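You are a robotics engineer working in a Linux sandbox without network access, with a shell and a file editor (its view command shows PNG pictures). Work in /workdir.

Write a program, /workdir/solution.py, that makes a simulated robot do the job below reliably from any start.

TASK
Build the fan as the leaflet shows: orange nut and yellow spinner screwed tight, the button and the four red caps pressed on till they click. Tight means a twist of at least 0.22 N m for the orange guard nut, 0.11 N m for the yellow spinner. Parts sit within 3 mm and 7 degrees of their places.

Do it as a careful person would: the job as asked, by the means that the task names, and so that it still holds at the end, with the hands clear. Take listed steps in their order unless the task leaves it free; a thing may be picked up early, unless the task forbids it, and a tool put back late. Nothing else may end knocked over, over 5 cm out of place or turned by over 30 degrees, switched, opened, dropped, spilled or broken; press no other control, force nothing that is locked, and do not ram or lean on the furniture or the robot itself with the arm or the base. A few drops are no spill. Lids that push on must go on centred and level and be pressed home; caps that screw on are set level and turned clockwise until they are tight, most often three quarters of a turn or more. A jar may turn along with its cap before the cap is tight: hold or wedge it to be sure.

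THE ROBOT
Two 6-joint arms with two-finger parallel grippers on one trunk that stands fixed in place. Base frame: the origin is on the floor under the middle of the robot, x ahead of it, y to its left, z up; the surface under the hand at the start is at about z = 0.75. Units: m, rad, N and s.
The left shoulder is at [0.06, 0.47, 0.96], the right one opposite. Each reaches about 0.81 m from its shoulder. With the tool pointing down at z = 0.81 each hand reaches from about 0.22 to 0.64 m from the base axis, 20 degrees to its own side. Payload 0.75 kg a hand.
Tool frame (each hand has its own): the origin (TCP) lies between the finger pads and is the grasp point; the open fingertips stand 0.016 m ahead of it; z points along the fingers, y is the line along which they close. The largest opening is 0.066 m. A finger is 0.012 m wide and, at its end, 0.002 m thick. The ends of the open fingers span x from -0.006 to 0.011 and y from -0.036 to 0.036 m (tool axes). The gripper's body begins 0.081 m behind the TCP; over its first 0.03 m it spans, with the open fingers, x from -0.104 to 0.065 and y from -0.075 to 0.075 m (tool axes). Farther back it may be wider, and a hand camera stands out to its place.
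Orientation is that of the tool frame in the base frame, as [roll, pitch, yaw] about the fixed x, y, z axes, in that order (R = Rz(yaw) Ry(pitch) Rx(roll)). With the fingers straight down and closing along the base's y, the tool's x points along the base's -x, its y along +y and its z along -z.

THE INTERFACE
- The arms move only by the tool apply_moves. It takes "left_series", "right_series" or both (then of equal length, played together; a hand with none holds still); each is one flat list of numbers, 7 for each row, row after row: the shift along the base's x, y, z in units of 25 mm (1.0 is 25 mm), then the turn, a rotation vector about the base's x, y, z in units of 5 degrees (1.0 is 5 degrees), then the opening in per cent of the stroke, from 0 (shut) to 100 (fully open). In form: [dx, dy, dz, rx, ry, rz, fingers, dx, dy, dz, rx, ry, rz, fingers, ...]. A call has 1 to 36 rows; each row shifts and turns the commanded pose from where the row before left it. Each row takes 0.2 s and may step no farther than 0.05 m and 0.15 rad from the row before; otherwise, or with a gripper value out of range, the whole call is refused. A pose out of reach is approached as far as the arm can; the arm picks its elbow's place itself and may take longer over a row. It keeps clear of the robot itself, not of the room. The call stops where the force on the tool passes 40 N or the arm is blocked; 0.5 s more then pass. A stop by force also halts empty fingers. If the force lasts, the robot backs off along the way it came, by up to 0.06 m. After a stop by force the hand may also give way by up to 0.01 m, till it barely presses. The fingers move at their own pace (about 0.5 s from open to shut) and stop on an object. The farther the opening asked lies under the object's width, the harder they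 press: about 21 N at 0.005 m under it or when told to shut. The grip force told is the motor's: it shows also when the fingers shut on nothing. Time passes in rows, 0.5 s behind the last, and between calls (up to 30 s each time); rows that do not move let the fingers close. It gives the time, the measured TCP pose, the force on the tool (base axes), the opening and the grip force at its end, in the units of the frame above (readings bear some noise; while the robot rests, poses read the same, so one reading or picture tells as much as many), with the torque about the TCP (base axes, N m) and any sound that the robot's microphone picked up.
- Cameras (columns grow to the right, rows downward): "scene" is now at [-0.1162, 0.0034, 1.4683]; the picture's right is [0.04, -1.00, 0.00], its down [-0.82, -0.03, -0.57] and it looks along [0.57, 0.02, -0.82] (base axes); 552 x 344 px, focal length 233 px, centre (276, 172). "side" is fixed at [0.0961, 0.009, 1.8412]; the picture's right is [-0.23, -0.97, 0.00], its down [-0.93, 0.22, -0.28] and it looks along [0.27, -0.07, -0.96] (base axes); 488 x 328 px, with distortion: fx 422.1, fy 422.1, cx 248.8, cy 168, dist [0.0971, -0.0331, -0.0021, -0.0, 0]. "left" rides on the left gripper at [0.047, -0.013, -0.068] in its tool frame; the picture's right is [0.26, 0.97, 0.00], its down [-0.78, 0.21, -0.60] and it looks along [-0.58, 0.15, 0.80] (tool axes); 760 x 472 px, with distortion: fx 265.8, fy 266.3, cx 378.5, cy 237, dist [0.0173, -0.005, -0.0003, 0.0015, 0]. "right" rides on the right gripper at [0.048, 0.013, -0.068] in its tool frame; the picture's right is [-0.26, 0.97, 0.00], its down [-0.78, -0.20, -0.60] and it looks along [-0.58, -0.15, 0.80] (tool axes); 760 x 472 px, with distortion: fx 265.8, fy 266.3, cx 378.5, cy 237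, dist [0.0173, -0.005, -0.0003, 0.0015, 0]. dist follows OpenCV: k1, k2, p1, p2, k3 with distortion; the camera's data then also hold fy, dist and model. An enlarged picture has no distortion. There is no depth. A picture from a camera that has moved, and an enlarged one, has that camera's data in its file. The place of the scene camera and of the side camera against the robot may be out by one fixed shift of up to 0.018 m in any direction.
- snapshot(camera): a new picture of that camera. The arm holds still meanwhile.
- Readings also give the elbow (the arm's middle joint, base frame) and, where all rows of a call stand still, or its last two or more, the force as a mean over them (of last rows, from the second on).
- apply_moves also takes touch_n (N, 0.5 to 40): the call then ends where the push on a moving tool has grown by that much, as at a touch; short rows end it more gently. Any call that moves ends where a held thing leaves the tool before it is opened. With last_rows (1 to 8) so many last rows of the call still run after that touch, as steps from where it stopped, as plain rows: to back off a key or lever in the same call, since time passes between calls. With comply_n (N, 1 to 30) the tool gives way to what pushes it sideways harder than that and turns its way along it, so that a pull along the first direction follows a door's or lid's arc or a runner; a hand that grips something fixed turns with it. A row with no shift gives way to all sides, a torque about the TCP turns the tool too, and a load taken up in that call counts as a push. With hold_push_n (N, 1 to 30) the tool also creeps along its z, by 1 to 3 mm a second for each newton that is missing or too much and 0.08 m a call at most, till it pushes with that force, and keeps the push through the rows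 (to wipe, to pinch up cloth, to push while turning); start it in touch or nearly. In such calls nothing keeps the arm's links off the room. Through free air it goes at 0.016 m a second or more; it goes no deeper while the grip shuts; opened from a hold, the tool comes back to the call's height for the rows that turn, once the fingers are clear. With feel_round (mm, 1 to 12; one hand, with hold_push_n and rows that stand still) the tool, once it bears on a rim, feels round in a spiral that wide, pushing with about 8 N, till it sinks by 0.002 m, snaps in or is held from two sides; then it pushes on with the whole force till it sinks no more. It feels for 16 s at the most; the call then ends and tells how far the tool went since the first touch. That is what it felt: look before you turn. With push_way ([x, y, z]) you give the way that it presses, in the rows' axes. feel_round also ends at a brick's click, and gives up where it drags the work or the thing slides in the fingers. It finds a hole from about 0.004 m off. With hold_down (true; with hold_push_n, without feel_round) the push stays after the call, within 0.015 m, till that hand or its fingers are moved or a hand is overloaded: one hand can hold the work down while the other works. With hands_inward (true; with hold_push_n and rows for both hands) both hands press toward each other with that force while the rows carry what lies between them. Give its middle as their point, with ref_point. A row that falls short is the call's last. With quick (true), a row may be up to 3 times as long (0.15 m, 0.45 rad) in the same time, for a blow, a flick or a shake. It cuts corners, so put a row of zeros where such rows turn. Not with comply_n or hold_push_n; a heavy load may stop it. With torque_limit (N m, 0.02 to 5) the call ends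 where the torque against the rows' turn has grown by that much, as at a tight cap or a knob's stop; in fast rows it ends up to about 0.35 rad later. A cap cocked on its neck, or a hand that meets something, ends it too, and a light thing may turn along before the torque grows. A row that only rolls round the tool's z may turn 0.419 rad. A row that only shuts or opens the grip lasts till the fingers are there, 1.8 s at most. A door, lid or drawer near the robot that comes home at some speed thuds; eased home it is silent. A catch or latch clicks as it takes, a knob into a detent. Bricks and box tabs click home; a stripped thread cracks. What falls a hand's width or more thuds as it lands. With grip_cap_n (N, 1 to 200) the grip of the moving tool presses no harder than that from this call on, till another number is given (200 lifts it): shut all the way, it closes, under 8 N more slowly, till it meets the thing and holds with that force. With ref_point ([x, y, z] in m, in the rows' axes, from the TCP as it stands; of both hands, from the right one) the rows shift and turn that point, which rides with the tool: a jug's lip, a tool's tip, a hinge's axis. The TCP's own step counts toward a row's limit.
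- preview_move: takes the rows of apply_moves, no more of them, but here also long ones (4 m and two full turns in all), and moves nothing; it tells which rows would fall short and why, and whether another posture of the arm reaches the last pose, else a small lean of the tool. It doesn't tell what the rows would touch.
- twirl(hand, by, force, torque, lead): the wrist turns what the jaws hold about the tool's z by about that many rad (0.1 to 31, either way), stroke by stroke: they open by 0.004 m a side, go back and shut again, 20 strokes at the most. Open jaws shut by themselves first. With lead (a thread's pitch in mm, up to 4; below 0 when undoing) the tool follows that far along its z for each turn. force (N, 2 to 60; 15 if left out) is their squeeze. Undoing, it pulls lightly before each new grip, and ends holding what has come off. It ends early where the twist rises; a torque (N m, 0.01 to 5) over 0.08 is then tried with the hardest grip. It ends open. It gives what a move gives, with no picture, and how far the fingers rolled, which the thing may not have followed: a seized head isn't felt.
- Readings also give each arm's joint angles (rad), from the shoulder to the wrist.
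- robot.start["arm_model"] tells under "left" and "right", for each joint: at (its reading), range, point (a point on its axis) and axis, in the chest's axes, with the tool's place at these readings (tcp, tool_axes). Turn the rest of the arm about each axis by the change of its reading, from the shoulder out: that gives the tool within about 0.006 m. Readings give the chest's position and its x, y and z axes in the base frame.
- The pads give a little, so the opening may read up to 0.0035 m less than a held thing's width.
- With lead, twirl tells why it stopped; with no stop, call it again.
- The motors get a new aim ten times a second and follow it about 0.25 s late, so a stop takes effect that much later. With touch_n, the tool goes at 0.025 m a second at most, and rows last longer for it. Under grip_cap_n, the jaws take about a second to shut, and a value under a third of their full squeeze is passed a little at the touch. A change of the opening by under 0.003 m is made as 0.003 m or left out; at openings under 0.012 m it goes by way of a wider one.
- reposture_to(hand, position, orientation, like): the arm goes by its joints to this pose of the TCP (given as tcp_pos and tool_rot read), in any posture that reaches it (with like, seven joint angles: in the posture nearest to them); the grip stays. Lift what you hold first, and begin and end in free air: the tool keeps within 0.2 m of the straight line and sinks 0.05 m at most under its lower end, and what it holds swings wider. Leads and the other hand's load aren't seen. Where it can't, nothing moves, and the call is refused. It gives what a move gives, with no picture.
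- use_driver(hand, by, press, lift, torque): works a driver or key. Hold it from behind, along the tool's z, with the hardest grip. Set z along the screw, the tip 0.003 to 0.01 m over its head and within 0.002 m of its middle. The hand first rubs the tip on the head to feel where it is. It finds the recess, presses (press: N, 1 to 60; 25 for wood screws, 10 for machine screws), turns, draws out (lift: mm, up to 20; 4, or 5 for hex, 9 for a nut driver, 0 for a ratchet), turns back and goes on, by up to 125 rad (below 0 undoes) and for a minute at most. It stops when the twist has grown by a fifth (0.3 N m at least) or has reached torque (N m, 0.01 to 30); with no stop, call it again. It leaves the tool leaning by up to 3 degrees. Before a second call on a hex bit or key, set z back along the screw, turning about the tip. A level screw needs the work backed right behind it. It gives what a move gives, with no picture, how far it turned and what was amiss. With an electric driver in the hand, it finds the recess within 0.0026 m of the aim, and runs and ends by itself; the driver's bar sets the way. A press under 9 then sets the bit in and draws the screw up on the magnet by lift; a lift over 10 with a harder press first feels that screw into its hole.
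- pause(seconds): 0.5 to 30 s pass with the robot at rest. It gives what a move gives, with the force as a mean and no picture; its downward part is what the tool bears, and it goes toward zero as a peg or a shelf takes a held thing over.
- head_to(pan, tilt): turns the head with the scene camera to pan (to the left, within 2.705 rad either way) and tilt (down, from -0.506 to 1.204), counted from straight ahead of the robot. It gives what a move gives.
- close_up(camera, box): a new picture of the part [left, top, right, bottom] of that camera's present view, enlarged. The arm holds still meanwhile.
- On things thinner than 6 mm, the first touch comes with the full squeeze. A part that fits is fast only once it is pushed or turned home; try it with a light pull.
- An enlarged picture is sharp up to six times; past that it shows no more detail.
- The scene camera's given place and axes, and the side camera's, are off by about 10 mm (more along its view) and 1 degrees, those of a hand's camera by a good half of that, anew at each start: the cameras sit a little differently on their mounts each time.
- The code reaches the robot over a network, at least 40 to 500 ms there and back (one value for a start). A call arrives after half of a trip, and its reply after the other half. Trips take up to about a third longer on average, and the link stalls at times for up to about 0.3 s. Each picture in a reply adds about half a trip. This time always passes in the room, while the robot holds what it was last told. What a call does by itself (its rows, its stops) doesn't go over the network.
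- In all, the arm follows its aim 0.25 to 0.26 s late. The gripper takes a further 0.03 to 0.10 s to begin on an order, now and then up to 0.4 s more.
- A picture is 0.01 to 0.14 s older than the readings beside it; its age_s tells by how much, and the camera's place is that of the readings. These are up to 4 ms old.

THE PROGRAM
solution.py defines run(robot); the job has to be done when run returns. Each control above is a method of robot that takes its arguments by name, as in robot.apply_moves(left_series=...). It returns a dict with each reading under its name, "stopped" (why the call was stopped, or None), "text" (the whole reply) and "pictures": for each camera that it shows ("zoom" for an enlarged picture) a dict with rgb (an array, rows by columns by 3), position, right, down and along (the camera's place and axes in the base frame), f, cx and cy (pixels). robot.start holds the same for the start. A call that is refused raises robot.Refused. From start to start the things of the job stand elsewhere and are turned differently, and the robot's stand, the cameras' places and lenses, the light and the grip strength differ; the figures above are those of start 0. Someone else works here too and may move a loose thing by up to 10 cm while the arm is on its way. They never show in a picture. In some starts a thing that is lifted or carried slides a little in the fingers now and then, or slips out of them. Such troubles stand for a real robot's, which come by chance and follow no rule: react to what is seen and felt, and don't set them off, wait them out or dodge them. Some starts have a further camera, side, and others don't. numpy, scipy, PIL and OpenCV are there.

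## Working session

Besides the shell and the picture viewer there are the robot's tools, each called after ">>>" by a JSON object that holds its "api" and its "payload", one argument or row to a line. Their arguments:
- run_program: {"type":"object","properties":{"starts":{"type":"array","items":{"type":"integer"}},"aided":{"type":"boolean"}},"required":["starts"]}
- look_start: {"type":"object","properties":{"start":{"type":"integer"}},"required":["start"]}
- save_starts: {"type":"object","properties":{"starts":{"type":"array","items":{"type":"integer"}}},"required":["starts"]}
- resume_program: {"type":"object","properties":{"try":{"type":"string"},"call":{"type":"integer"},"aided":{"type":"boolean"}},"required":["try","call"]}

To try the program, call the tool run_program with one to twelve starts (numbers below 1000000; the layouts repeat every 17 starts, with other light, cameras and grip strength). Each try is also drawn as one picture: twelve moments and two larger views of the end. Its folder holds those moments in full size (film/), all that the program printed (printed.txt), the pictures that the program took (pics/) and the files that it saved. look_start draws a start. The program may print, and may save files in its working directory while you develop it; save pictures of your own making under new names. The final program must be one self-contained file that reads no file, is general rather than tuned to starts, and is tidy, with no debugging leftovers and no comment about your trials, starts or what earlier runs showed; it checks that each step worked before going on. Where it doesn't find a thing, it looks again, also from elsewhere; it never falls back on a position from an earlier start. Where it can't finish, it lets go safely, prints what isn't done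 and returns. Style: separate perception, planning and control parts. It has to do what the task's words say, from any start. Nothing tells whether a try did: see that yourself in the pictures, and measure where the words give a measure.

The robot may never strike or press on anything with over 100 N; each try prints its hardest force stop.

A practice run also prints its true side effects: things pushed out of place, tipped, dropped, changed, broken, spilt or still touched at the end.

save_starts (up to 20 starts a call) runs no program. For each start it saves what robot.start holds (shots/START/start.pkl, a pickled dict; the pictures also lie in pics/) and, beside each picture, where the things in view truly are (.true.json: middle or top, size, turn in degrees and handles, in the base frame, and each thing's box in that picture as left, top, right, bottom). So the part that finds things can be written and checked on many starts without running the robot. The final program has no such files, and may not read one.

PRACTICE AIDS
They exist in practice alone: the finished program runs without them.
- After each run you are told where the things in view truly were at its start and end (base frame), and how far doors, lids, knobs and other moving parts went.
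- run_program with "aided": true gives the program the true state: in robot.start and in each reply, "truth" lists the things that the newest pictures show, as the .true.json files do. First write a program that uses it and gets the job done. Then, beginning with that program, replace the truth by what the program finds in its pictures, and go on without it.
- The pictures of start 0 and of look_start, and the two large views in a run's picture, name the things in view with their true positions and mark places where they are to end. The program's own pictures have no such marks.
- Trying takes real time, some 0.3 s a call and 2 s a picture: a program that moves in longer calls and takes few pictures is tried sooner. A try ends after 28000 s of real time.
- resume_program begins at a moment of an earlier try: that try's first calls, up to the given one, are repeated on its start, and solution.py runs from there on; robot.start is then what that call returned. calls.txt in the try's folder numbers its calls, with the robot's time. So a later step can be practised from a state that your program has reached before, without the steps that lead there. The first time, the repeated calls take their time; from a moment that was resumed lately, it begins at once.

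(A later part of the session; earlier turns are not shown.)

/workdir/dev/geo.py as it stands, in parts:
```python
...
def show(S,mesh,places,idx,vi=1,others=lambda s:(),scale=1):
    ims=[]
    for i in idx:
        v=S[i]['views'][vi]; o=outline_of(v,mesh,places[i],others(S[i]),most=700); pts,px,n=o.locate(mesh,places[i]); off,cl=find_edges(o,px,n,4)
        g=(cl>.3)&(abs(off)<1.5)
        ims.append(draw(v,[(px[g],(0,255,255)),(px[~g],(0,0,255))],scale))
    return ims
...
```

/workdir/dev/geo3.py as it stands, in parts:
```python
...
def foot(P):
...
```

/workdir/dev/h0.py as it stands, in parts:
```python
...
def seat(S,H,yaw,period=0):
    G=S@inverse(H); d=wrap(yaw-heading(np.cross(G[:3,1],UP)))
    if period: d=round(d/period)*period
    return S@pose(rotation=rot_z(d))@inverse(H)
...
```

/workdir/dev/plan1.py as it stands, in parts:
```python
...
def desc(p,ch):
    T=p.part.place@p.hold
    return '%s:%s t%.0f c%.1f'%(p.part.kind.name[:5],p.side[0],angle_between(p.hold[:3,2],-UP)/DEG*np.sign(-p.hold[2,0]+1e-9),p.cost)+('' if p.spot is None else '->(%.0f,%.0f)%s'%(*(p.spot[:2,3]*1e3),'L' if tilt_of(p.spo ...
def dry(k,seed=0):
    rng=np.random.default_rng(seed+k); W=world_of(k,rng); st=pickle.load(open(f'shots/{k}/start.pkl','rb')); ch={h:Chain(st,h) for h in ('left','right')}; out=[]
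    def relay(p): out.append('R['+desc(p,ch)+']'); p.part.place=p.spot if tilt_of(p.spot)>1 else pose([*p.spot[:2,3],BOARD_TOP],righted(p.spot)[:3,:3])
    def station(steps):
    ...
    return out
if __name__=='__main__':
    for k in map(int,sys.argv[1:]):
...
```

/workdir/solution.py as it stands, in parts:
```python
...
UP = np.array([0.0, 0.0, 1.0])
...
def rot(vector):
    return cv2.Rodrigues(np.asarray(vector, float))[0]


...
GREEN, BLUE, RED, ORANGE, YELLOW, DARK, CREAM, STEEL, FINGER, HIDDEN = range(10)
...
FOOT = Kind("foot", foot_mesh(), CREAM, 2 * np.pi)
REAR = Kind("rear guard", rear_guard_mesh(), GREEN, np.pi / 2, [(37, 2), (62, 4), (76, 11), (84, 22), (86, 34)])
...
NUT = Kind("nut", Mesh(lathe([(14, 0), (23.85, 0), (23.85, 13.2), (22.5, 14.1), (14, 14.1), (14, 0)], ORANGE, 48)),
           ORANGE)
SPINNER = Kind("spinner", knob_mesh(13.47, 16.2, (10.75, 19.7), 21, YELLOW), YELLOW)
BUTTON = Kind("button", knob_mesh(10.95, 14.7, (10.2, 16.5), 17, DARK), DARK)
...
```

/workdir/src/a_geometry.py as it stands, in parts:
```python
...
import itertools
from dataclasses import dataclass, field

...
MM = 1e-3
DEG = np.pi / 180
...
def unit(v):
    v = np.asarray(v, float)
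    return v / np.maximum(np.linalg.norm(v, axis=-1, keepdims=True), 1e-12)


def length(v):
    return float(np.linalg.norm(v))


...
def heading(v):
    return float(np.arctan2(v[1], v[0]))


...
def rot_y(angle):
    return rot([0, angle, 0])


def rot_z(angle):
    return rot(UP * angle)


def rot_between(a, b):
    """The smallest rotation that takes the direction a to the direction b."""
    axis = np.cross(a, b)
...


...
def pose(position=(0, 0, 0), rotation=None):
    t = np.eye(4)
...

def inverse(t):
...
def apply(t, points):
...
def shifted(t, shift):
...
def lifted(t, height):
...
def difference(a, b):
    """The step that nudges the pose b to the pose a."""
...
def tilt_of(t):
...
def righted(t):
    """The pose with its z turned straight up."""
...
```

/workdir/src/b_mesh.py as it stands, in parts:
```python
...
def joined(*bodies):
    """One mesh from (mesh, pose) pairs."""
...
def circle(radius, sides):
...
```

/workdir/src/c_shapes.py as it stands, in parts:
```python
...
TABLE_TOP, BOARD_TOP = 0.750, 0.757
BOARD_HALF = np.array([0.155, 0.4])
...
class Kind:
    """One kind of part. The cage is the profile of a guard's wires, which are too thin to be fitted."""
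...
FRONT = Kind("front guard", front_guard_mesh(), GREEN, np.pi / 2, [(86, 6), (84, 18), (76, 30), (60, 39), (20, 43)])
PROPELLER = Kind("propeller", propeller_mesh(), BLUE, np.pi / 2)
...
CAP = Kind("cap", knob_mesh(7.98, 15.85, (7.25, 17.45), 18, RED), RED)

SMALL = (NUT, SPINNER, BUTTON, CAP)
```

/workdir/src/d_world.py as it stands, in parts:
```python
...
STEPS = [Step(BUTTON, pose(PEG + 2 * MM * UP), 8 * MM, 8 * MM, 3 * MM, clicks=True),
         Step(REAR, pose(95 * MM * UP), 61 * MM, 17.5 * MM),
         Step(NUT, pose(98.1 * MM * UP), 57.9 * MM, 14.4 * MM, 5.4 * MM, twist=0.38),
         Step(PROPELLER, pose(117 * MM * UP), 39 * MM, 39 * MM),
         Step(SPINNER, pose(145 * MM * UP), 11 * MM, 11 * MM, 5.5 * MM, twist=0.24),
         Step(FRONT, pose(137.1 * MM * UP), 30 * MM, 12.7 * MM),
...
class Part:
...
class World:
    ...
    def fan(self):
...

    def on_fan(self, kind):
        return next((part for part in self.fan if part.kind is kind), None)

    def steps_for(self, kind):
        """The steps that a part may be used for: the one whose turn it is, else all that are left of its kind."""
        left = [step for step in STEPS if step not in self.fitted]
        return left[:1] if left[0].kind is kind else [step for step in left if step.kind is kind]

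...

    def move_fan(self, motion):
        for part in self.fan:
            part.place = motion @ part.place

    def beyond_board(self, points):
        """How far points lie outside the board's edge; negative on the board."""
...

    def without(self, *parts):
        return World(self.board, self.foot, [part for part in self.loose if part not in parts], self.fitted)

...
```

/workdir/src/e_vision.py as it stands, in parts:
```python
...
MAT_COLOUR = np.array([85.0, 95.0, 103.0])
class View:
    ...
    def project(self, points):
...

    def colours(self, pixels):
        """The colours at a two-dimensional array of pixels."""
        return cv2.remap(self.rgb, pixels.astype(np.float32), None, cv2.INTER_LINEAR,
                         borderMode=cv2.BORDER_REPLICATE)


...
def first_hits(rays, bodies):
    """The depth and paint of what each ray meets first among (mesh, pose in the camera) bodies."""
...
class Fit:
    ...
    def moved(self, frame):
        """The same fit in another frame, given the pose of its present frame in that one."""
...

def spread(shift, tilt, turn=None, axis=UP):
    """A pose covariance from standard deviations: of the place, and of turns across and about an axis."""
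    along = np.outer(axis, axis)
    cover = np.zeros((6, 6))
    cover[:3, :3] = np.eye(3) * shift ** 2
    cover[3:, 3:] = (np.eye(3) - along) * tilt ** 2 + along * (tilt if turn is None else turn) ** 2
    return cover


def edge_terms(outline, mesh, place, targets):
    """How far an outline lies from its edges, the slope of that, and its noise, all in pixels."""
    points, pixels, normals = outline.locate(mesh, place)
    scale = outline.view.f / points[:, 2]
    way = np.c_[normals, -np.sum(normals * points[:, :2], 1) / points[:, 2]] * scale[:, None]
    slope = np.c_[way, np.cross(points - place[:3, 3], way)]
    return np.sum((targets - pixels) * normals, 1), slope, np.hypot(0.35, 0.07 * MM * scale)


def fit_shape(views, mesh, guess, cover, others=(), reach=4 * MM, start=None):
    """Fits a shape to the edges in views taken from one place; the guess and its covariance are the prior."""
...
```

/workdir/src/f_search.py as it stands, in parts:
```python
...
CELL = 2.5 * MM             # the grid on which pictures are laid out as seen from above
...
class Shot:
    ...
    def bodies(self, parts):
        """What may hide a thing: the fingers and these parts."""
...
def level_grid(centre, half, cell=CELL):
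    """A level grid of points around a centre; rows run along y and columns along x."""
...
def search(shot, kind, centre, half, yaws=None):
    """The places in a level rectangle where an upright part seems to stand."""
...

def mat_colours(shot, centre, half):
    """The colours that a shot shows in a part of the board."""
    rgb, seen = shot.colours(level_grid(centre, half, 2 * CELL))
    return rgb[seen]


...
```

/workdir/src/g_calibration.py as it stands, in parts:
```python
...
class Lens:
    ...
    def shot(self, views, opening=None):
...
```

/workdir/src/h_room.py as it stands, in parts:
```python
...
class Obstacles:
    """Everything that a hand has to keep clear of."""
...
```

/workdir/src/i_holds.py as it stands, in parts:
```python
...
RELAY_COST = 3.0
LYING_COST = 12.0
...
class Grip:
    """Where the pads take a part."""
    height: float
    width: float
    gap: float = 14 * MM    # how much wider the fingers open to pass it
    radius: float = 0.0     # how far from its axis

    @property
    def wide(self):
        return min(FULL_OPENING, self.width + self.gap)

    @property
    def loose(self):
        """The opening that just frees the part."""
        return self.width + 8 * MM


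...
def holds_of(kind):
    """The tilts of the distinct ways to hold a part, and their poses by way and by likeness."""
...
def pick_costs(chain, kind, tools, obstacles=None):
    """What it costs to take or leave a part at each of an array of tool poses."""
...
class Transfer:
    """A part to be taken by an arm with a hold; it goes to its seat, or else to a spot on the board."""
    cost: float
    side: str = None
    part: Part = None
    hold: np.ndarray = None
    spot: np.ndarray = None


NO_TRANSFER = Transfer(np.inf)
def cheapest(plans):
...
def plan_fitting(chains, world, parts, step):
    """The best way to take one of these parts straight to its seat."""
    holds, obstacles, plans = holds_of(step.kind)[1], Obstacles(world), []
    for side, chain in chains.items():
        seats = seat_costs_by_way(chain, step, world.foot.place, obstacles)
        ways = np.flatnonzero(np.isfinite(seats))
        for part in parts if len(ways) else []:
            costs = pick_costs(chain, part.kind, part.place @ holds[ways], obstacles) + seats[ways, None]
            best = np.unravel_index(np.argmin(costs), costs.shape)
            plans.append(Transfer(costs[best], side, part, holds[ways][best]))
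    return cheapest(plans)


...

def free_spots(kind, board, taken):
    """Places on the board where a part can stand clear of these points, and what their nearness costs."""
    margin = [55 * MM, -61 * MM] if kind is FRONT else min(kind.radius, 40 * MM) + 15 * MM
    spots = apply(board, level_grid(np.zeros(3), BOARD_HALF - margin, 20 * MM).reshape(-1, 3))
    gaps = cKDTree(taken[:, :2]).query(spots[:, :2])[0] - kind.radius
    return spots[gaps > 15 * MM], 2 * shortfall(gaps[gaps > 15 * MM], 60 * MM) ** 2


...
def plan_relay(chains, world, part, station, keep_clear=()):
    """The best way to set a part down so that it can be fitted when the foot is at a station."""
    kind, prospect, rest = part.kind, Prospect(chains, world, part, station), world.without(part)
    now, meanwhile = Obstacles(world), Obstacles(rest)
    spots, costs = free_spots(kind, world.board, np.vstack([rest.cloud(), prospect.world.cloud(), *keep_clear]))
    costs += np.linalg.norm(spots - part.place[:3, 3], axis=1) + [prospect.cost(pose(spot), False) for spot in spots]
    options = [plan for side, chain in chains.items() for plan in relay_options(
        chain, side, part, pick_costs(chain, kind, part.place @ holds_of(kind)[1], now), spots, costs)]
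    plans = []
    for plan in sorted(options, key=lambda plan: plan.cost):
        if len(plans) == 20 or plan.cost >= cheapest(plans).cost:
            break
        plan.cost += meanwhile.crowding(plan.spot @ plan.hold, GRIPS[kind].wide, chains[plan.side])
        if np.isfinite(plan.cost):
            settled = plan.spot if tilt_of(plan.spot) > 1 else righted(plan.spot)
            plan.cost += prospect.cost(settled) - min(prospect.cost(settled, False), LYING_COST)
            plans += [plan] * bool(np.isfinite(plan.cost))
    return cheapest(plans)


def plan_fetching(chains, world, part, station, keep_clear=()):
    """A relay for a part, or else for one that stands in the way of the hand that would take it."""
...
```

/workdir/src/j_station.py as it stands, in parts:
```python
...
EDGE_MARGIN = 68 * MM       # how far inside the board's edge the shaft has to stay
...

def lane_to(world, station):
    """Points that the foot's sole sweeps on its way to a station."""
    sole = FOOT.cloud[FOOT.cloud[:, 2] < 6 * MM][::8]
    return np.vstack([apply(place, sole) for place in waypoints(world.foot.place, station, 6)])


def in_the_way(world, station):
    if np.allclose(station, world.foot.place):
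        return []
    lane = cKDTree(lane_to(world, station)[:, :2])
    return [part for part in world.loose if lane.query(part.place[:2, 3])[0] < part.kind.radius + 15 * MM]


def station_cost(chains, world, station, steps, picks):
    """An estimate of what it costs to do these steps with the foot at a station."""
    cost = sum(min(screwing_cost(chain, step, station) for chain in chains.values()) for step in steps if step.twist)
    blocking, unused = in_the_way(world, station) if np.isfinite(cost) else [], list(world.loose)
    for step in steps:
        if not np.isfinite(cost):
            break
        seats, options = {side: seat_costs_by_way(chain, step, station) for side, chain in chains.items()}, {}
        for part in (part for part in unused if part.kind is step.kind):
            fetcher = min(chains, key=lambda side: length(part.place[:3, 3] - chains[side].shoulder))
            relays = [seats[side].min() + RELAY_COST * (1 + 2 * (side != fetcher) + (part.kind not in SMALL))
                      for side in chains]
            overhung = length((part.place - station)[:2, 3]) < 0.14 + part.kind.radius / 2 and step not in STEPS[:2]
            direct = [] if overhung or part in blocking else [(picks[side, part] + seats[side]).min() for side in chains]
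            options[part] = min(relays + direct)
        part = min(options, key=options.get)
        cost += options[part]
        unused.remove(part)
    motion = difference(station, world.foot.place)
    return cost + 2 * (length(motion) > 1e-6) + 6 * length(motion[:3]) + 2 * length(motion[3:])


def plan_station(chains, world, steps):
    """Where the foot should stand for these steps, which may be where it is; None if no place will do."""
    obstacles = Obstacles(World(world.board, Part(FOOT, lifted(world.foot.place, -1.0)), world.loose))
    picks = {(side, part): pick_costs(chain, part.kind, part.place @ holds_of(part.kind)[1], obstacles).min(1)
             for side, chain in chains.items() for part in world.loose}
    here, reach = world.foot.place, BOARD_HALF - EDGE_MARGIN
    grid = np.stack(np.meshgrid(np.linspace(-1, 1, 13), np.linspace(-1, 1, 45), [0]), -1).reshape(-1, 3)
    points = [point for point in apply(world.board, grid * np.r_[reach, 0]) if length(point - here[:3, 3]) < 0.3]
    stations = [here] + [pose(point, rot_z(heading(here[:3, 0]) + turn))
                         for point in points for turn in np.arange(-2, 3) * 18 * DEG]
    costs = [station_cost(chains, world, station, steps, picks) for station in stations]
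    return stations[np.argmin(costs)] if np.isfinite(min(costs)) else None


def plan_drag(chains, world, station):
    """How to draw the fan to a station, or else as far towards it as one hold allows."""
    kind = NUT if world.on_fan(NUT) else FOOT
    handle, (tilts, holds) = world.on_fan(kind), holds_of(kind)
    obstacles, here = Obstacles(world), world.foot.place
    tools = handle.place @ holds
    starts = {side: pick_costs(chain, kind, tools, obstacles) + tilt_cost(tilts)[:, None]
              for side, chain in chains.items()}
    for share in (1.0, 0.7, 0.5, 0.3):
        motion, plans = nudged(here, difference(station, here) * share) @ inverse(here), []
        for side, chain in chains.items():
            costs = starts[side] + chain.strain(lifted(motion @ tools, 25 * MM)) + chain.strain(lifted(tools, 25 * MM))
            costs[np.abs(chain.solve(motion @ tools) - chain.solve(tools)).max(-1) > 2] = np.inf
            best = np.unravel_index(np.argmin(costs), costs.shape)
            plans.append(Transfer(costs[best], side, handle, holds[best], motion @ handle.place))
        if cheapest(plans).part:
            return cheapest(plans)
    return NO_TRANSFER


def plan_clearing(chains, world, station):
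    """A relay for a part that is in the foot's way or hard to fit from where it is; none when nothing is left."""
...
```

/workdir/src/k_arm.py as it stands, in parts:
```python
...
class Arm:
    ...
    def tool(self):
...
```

```bash
cd /workdir; python3 - <<'E'
s=open('src/j_station.py').read()
a=s.index('def plan_station'); b=s.index('def plan_drag')
s=s[:a]+'''def likely_stations(chains, world):
    """Places for the foot that promise well, with the estimates of their costs; its present place comes first."""
    obstacles = Obstacles(World(world.board, Part(FOOT, lifted(world.foot.place, -1.0)), world.loose))
    picks = {(side, part): pick_costs(chain, part.kind, part.place @ holds_of(part.kind)[1], obstacles).min(1)
             for side, chain in chains.items() for part in world.loose}
    here, reach = world.foot.place, BOARD_HALF - EDGE_MARGIN
    grid = np.stack(np.meshgrid(np.linspace(-1, 1, 13), np.linspace(-1, 1, 45), [0]), -1).reshape(-1, 3)
    points = [point for point in apply(world.board, grid * np.r_[reach, 0]) if length(point - here[:3, 3]) < 0.3]
    stations = [pose(point, rot_z(heading(here[:3, 0]) + turn * 18 * DEG)) for point in points for turn in range(-2, 3)]
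    costs = [station_cost(chains, world, station, picks) for station in stations]
    likely = [(station_cost(chains, world, here, picks), here)]
    for index in np.argsort(costs):
        if all(length(difference(stations[index], other) * [1, 1, 1, 0, 0, 0.05]) > 35 * MM for _, other in likely[1:]):
            likely.append((costs[index], stations[index]))
    return [(cost, station) for cost, station in likely[:9] if np.isfinite(cost)]


def handle_of(world):
    """The part by which the fan can be drawn along, if there is one."""
    last = world.fan[-1]
    return world.foot if last.kind in (FOOT, BUTTON, REAR) else last if last.kind in (NUT, SPINNER) else None


'''+s[b:]
s=s.replace('''    kind = NUT if world.on_fan(NUT) else FOOT
    handle, (tilts, holds) = world.on_fan(kind), holds_of(kind)
''','''    handle = handle_of(world)
    kind, (tilts, holds) = handle.kind, holds_of(handle.kind)
''')
s=s.replace("def station_cost(chains, world, station, steps, picks):","def station_cost(chains, world, station, picks):")
s=s.replace('''    """An estimate of what it costs to do these steps with the foot at a station."""
''','''    """An estimate of what it costs to do the steps that are left with the foot at a station."""
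    steps = world.steps_left
''')
s=s.replace("    if np.allclose(station, world.foot.place):","    if stands_at(world, station):")
s=s.replace('''def lane_to(''','''def stands_at(world, station):
    motion = difference(station, world.foot.place)
    return length(motion[:3]) < 8 * MM and length(motion[3:]) < 5 * DEG


def lane_to(''')
s=s.replace("    return cost + 2 * (length(motion) > 1e-6) + 6","    return cost + RELAY_COST * (not stands_at(world, station)) + 6")
s+='''

def plan_next(chains, world, station):
    """The next transfer of the job. Parts are laid out before the rear guard goes on and before the fan is moved."""
    step, there = world.steps_left[0], stands_at(world, station)
    parts = [part for part in world.loose if part.kind is step.kind]
    fitting = plan_fitting(chains, world, parts, step)
    if step.kind is BUTTON and fitting.cost < 2.5:
        return fitting
    if step.kind is REAR or not there:
        plan = plan_clearing(chains, world, station)
        if plan.part:
            return plan
    if not there:
        return NO_TRANSFER if in_the_way(world, station) else plan_drag(chains, world, station)
    return fitting if fitting.part else cheapest(plan_fetching(chains, world, part, station) for part in parts)


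def rehearse(chains, world, station, limit):
    """Plans the rest of the job on a copy of the world. Gives its cost, in which steps left undone weigh heavily."""
    world, cost = world.copy(), 0.0
    while world.steps_left and cost < limit:
        plan = plan_next(chains, world, station)
        if not plan.part:
            break
        if plan.step:
            world.fit(plan.part, plan.step)
        elif plan.part in world.fan:
            world.move_fan(plan.spot @ inverse(plan.part.place))
        else:
            plan.part.place = settled(plan.spot)
        cost += plan.cost if plan.step else RELAY_COST + plan.cost / 2
    return cost + 100 * len(world.steps_left)


def plan_station(chains, world):
    """Where the foot should stand for the rest of the job, which may be where it is."""
    best, least = world.foot.place, np.inf
    for estimate, station in likely_stations(chains, world) if handle_of(world) else []:
        if estimate + 4 < least:
            cost = rehearse(chains, world, station, min(least, 100))
            if cost < least:
                best, least = station, cost
    return best
'''
open('src/j_station.py','w').write(s)

s=open('src/i_holds.py').read()
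s=s.replace('''    """A part to be taken by an arm with a hold; it goes to its seat, or else to a spot on the board."""''','''    """A part to be taken by an arm with a hold; it goes to a spot on the board, or else to a step's seat."""''')
s=s.replace("    spot: np.ndarray = None\n","    spot: np.ndarray = None\n    step: Step = None\n")
s=s.replace("Transfer(costs[best], side, part, holds[ways][best]))","Transfer(costs[best], side, part, holds[ways][best], step=step))")
s=s.replace('''            settled = plan.spot if tilt_of(plan.spot) > 1 else righted(plan.spot)
            plan.cost += prospect.cost(settled) - min(prospect.cost(settled, False), LYING_COST)
''','''            plan.cost += prospect.cost(settled(plan.spot)) - min(prospect.cost(settled(plan.spot), False), LYING_COST)
''')
s=s.replace('''def free_spots''','''def settled(spot):
    """Where a part ends up once it is let go at a spot."""
    return spot if tilt_of(spot) > 1 else lifted(righted(spot), BOARD_TOP - spot[2, 3])


def free_spots''')
open('src/i_holds.py','w').write(s)

s=open('src/d_world.py').read()
s=s.replace('''    def on_fan(self''','''    @property
    def steps_left(self):
        return [step for step in STEPS if step not in self.fitted]

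    def on_fan(self''')
s=s.replace("        left = [step for step in STEPS if step not in self.fitted]\n","        left = self.steps_left\n")
s=s.replace('''    def move_fan(self''','''    def fit(self, part, step):
        self.loose = [other for other in self.loose if other is not part]
        self.fitted[step], part.place = part, self.foot.place @ step.home

    def move_fan(self''')
s=s.replace('''    def without(self''','''    def copy(self):
        return World(self.board, replace(self.foot), [replace(part) for part in self.loose],
                     {step: replace(part) for step, part in self.fitted.items()})

    def without(self''')
open('src/d_world.py','w').write(s)
s=open('src/a_geometry.py').read()
s=s.replace("import dataclass, field","import dataclass, field, replace")
open('src/a_geometry.py','w').write(s)

s=open('dev/plan1.py').read()
a=s.index("    def relay(p)"); b=s.index("if __name__")
s=s[:a]+'''    S=plan_station(ch,W); d=difference(S,W.foot.place); out.append('S(%.0f,%.0f d%.0f a%.0f L%.0f R%.0f)'%(*(S[:2,3]*1e3),length(d[:3])*1e3,d[5]/DEG,*[length((S[:3,3]-c.shoulder)[:2])*1e3 for c in ch.values()]))
    for _ in range(25):
        if not W.steps_left: break
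        p=plan_next(ch,W,S)
        if not p.part: out.append('FAIL '+W.steps_left[0].kind.name); break
        out.append(desc(p,ch))
        if p.step: W.fit(p.part,p.step)
        elif p.part in W.fan: W.move_fan(p.spot@inverse(p.part.place))
        else: p.part.place=settled(p.spot)
    return out
'''+s[b:]
open('dev/plan1.py','w').write(s)
E
export OMP_NUM_THREADS=1 OPENBLAS_NUM_THREADS=1; (python3 dev/plan1.py 0 1 2 3 4 5 6 7 > tmp/a.txt 2>&1 & python3 dev/plan1.py 8 9 10 11 12 13 14 15 16 > tmp/b.txt 2>&1 &) ; sleep 1
```

```text
(no output)
```

```bash
cd /workdir; python3 - <<'E'
s=open('src/e_vision.py').read()
a=s.index('def spread('); b=s.index('def edge_terms')
s=s[:a]+'''def spread(shift, turn, axes=np.eye(3)):
    """A pose covariance from the standard deviations along and about axes, one for each or one for all."""
    roots = np.kron(np.eye(2), axes) * np.r_[np.ones(3) * shift, np.ones(3) * turn]
    return roots @ roots.T


'''+s[b:]
s=s.replace('''    def colours(self, pixels):
        """The colours at a two-dimensional array of pixels."""''','''    def box_around(self, points):
        """The box, shaped like the picture, that holds these points; no smaller than is worth enlarging."""
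        pixels = self.project(points)
        low, high = pixels.min(0), pixels.max(0)
        half = np.clip(((high - low) / self.size).max(), 1 / 6, 0.99) * self.size / 2
        middle = np.clip((low + high) / 2, half, self.size - half)
        return [int(x) for x in (*(middle - half), *(middle + half))]

    def colours(self, pixels):
        """The colours at a two-dimensional array of pixels."""''')
open('src/e_vision.py','w').write(s)

s=open('src/f_search.py').read()
a=s.index('def mat_colours')
s=s[:a]+'''def white_balance(shot, centre, half, parts=()):
    """The gains that give the bare mat in a level rectangle its true colour."""
    grid = level_grid(centre, half, 2 * CELL)
    rgb, bare = shot.colours(grid)
    for part in parts:
        bare &= np.linalg.norm(grid[..., :2] - part.place[:2, 3], axis=-1) > part.kind.radius + 20 * MM
    return MAT_COLOUR / np.median(rgb[bare], 0) if bare.sum() > 100 else np.ones(3)


def measure(shot, kind, guess, others, shift, turn, reach=4 * MM, axes=np.eye(3)):
    """Fits a part near a guess, which is good to a shift and a turn in these axes. All is in the base frame."""
    to_camera = inverse(shot.camera)
    near = [part for part in others if length((part.place - guess)[:3, 3]) < part.kind.radius + kind.radius + 0.12]
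    cover = spread(shift, turn, to_camera[:3, :3] @ axes)
    return fit_shape(shot.views, kind.mesh, to_camera @ guess, cover, shot.bodies(near), reach).moved(shot.camera)
'''
open('src/f_search.py','w').write(s)
s=open('src/c_shapes.py').read()
s=s.replace("SMALL = (","GUARDS = Kind(\"guards\", joined((REAR.mesh, pose()), (FRONT.mesh, pose(42.1 * MM * UP))), GREEN, np.pi / 2)\nSMALL = (")
open('src/c_shapes.py','w').write(s)
E
cat > src/f_track.py <<'E'

# ======================================================================================
# Perception: finding the parts and the fan
# ======================================================================================

LEAST_SCORE = {FOOT: 0.35, REAR: 0.2, FRONT: 0.13, GUARDS: 0.13, PROPELLER: 0.45, NUT: 0.22, SPINNER: 0.35,
               BUTTON: 0.25, CAP: 0.35}
LEAST_SHARE = 0.4
LEVEL = np.array([0.3, 0.3, 5]) * DEG       # how far a part that stands on the board may be turned from a guess


def lying_pose(kind):
    """A part on its side over the origin, its top towards x."""
    return pose([-kind.height / 2, 0, kind.radius], rot_y(np.pi / 2))


def middle_of(kind, place):
    return apply(place, kind.height / 2 * UP)


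def stances(kind, point, world):
    """The ways in which a small part may rest over a point, likeliest first, as (pose, doubt of the turn) pairs."""
    floor = np.r_[point[:2], world.floor(point)]
    yield pose(floor), LEVEL * [1, 1, 0.01]
    beyond = world.beyond_board(point)
    if abs(beyond) < kind.radius + 8 * MM:
        yield pose(np.r_[point[:2], TABLE_TOP + BOARD_TOP - floor[2]]), LEVEL * [1, 1, 0.01]
        outwards = unit([world.beyond_board(point + 1e-3 * axis) - beyond for axis in np.eye(3)])
        slope = np.arcsin((BOARD_TOP - TABLE_TOP) / (1.4 * kind.radius))
        leaning = pose(rotation=rot(np.cross(UP, outwards) * slope))
        middle = np.r_[point[:2], TABLE_TOP + kind.radius * np.sin(slope) + kind.height / 2 * np.cos(slope)]
        yield shifted(leaning, middle - middle_of(kind, leaning)), np.array([10, 10, 0.05]) * DEG
    for yaw in np.arange(12) * 30 * DEG:
        yield pose(floor, rot_z(yaw)) @ lying_pose(kind), np.array([2, 2, 15]) * DEG


def settle_small(shot, kind, point, world, others):
    """Fits a small part that was seen over a point, whichever way it rests."""
    best = None
    for rank, (guess, turn) in enumerate(stances(kind, point, world)):
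        fit = measure(shot, kind, guess, others, np.array([5, 5, 1]) * MM, turn, 5 * MM)
        if best is None or fit.share > best.share + 0.02:
            best = fit
        if best.share > 0.93 and rank == 0:
            break
    return best


def hole_contrast(shot, kind, place, height):
    """How much the middle of one end of a knob differs in colour from the ring around it."""
    rings = [np.c_[circle(radius, 16), np.full(16, height)] for radius in (1 * MM, 2.2 * MM, 5 * MM, 6 * MM)]
    rgb = shot.colours(apply(place, np.array(rings)))[0]
    return float(np.abs(np.log(rgb[:2].sum(-1) + 20) - np.log(np.median(rgb[2:].sum(-1)) + 20)).mean())


def right_way_round(shot, kind, place):
    """Turns a knob's pose end for end if the end that faces the camera shows that it is the other one."""
    facing_share = unit(shot.camera[:3, 3] - middle_of(kind, place)) @ place[:3, 2]
    if kind is NUT or abs(facing_share) < 0.3:
        return place
    top_shows = facing_share > 0
    holed = hole_contrast(shot, kind, place, kind.height * top_shows) > 0.2
    return place @ pose(kind.height * UP, rot_y(np.pi)) if holed == top_shows else place


def fit_candidate(shot, kind, place, world, others):
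    """Fits a part at a place that a search has turned up."""
    if kind in SMALL:
        return settle_small(shot, kind, place[:3, 3], world, others)
    astride = world.beyond_board(place[:3, 3]) > -kind.radius and kind is not FOOT
    shift, turn = np.array([5, 5, 3 if astride else 1]) * MM, 4 * DEG if astride else LEVEL
    return measure(shot, kind, place, others, shift, turn, 7 * MM)


def refind(shot, world, part):
    """The pose of a loose part that should be near its known place; None if it is not there."""
    kind, others = part.kind, world.without(part).parts
    point = middle_of(kind, part.place)
    yaws = heading(part.place[:3, 0]) + np.arange(-3, 4) * 4 * DEG if kind.period else None
    found = [place for score, place in search(shot, kind, np.r_[point[:2], world.floor(point)], (0.025, 0.025), yaws)
             if score > LEAST_SCORE[kind]]
    if not found:
        return None
    place = min(found, key=lambda place: length(place[:2, 3] - point[:2])) if kind in SMALL else found[0]
    fit = fit_candidate(shot, kind, place, world, others)
    if fit.share < LEAST_SHARE:
        return None
    if kind in SMALL:
        if fit.place[:3, 2] @ part.place[:3, 2] < -0.7:
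            fit.place = fit.place @ pose(kind.height * UP, rot_y(np.pi))
        fit.place = right_way_round(shot, kind, fit.place)
        fit.place[:3, :3] = rot_between(part.place[:3, 2], fit.place[:3, 2]) @ part.place[:3, :3]
    return fit.place


def accounted_for(shot, kind, place, parts):
    """Whether what was found at a place lies within one of these parts, or in line with one as the camera sees it."""
    eye, point = shot.camera[:3, 3], middle_of(kind, place)
    for part in parts:
        middle = middle_of(part.kind, part.place)
        if part.kind is not FOOT and length(middle - point) < 0.7 * max(part.kind.radius, kind.radius) + 6 * MM:
            return True
        if part.kind.paint == kind.paint and length(np.cross(middle - eye, unit(point - eye))) < part.kind.radius + 5 * MM:
            return True
    ray = apply(inverse(shot.camera), point)
    return bool(first_hits(ray[None] / ray[2], shot.bodies(parts))[0][0] < ray[2]) and kind in SMALL


def missing_kinds(world):
    return [kind for kind in (REAR, PROPELLER, FRONT, NUT, SPINNER, CAP, BUTTON)
            for _ in range(sum(s.kind is kind for s in world.steps_left) - sum(p.kind is kind for p in world.loose))]


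def find_missing(shot, world, kinds):
    """Adds to the world whichever of its missing parts of these kinds the shot shows."""
    for kind in kinds:
        for score, place in search(shot, kind, world.board[:3, 3], BOARD_HALF + [0.07, 0.14]):
            if kind not in missing_kinds(world) or score < LEAST_SCORE[kind]:
                break
            if not accounted_for(shot, kind, place, world.parts):
                fit = fit_candidate(shot, kind, place, world, world.parts)
                if fit.share > 0.25:
                    world.loose.append(Part(kind, fit.place))


def fan_motion(shot, world, within, load=()):
    """How the fan lies against its known place, from which it may be this far off; None if it is not there."""
    anchor = world.on_fan(REAR) or world.foot
    kind = GUARDS if world.on_fan(FRONT) else anchor.kind
    others = [part for part in (*world.parts, *load) if part is not anchor and (kind, part.kind) != (GUARDS, FRONT)]
    guess = anchor.place
    if within > 5 * MM:
        turns = min(kind.period / 2, 12 * within)
        found = search(shot, kind, guess[:3, 3], (within, within), heading(guess[:3, 0]) + np.arange(-turns, turns, 0.06))
        if not found or found[0][0] < 0.5 * LEAST_SCORE[kind]:
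            return None
        guess = found[0][1]
    fit = measure(shot, kind, guess, others, np.array([4, 4, 2]) * MM, LEVEL, 6 * MM if within > 5 * MM else 3 * MM)
    return fit.place @ inverse(anchor.place) if fit.share > LEAST_SHARE else None


def held_pose(shot, tool, kind, held, others, fresh=False):
    """A held part's pose in the tool frame; None if it does not show. A freshly lifted guard hangs askew."""
    shift, turn, reach = np.array([3, 0.4, 3]) * MM, np.array([1, 5, 2]) * DEG, 4 * MM
    if kind is REAR:
        shift, turn, reach = np.array([5, 2, 8]) * MM, np.array([6, 6, 3]) * DEG, 12 * MM if fresh else 6 * MM
    fit = measure(shot, kind, tool @ held, others, shift, turn, reach, tool[:3, :3])
    return inverse(tool) @ fit.place if fit.share > LEAST_SHARE else None
E
cat tmp/a.txt tmp/b.txt | sed 's/ c0\.[0-9]//g'
```

```text
8 37s S(458,-96 d166 a18 L692 R546) butto:r t22 spinn:r t0->(485,-270) nut:r t22 c1.6->(625,-210) foot:l t38 c3.2->(458,-96) rear :l t28 c1.9 nut:r t15 prope:l t38 c2.8 spinn:r t8 front:r t8 c1.0 cap:r t0 cap:r t-15 c1.2 cap:r t-22 c2.9 cap:r t-28 c1.5
9 49s S(358,-100 d141 a0 L644 R475) butto:r t-8 spinn:r t0->(445,-260) foot:r t15->(358,-100) rear :l t-15 nut:r t15 prope:l t28 c1.2 spinn:r t0 front:r t0 cap:r t-8 cap:r t-8 cap:r t8 cap:r t-8
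```

```bash
cd /workdir; ps aux | grep python | head; echo ---; cat tmp/a.txt; echo ---; cat tmp/b.txt; wc -l src/*
```

```text
agent     6274  0.0  0.0   4320  2640 ?        S    01:19   0:00 grep python
---
0 129s S(372,-65 d184 a36 L620 R511) butto:r t-8 c0.2 spinn:r t0 c0.3->(465,-210) cap:r t-90 c19.7->(525,-241)L foot:r t28 c1.5->(372,-65) rear :l t8 c0.1 nut:r t8 c0.0 prope:l t22 c0.7 spinn:r t0 c0.1 front:r t0 c0.7 cap:r t-8 c0.1 cap:r t-15 c0.7 cap:r t-15 c0.7 cap:r t58 c5.9->(505,-250) cap:r t0 c0.0
---
8 37s S(458,-96 d166 a18 L692 R546) butto:r t22 c0.6 spinn:r t0 c0.3->(485,-270) nut:r t22 c1.6->(625,-210) foot:l t38 c3.2->(458,-96) rear :l t28 c1.9 nut:r t15 c0.2 prope:l t38 c2.8 spinn:r t8 c0.1 front:r t8 c1.0 cap:r t0 c0.0 cap:r t-15 c1.2 cap:r t-22 c2.9 cap:r t-28 c1.5
9 49s S(358,-100 d141 a0 L644 R475) butto:r t-8 c0.1 spinn:r t0 c0.2->(445,-260) foot:r t15 c0.4->(358,-100) rear :l t-15 c0.6 nut:r t15 c0.2 prope:l t28 c1.2 spinn:r t0 c0.0 front:r t0 c0.7 cap:r t-8 c0.1 cap:r t-8 c0.1 cap:r t8 c0.5 cap:r t-8 c0.2
10 53s S(408,-41 d198 a36 L618 R552) butto:l t-8 c0.1 cap:r t0 c0.3->(455,-230) spinn:r t0 c0.8->(395,-230) nut:r t33 c4.2->(475,-150) foot:l t22 c0.6->(408,-41) rear :l t8 c0.1 nut:r t-22 c0.9 prope:l t22 c0.7 spinn:r t-8 c0.2 front:r t15 c0.8 cap:r t0 c0.0 cap:r t15 c1.9 cap:r t-22 c3.0 cap:r t-15 c1.3
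  127 src/a_geometry.py
   73 src/b_mesh.py
  117 src/c_shapes.py
   83 src/d_kin.py
   91 src/d_world.py
  229 src/e_vision.py
  115 src/f_search.py
  148 src/f_track.py
  101 src/g_calibration.py
  124 src/h_room.py
  235 src/i_holds.py
  162 src/j_station.py
  189 src/k_arm.py
 1794 total
```

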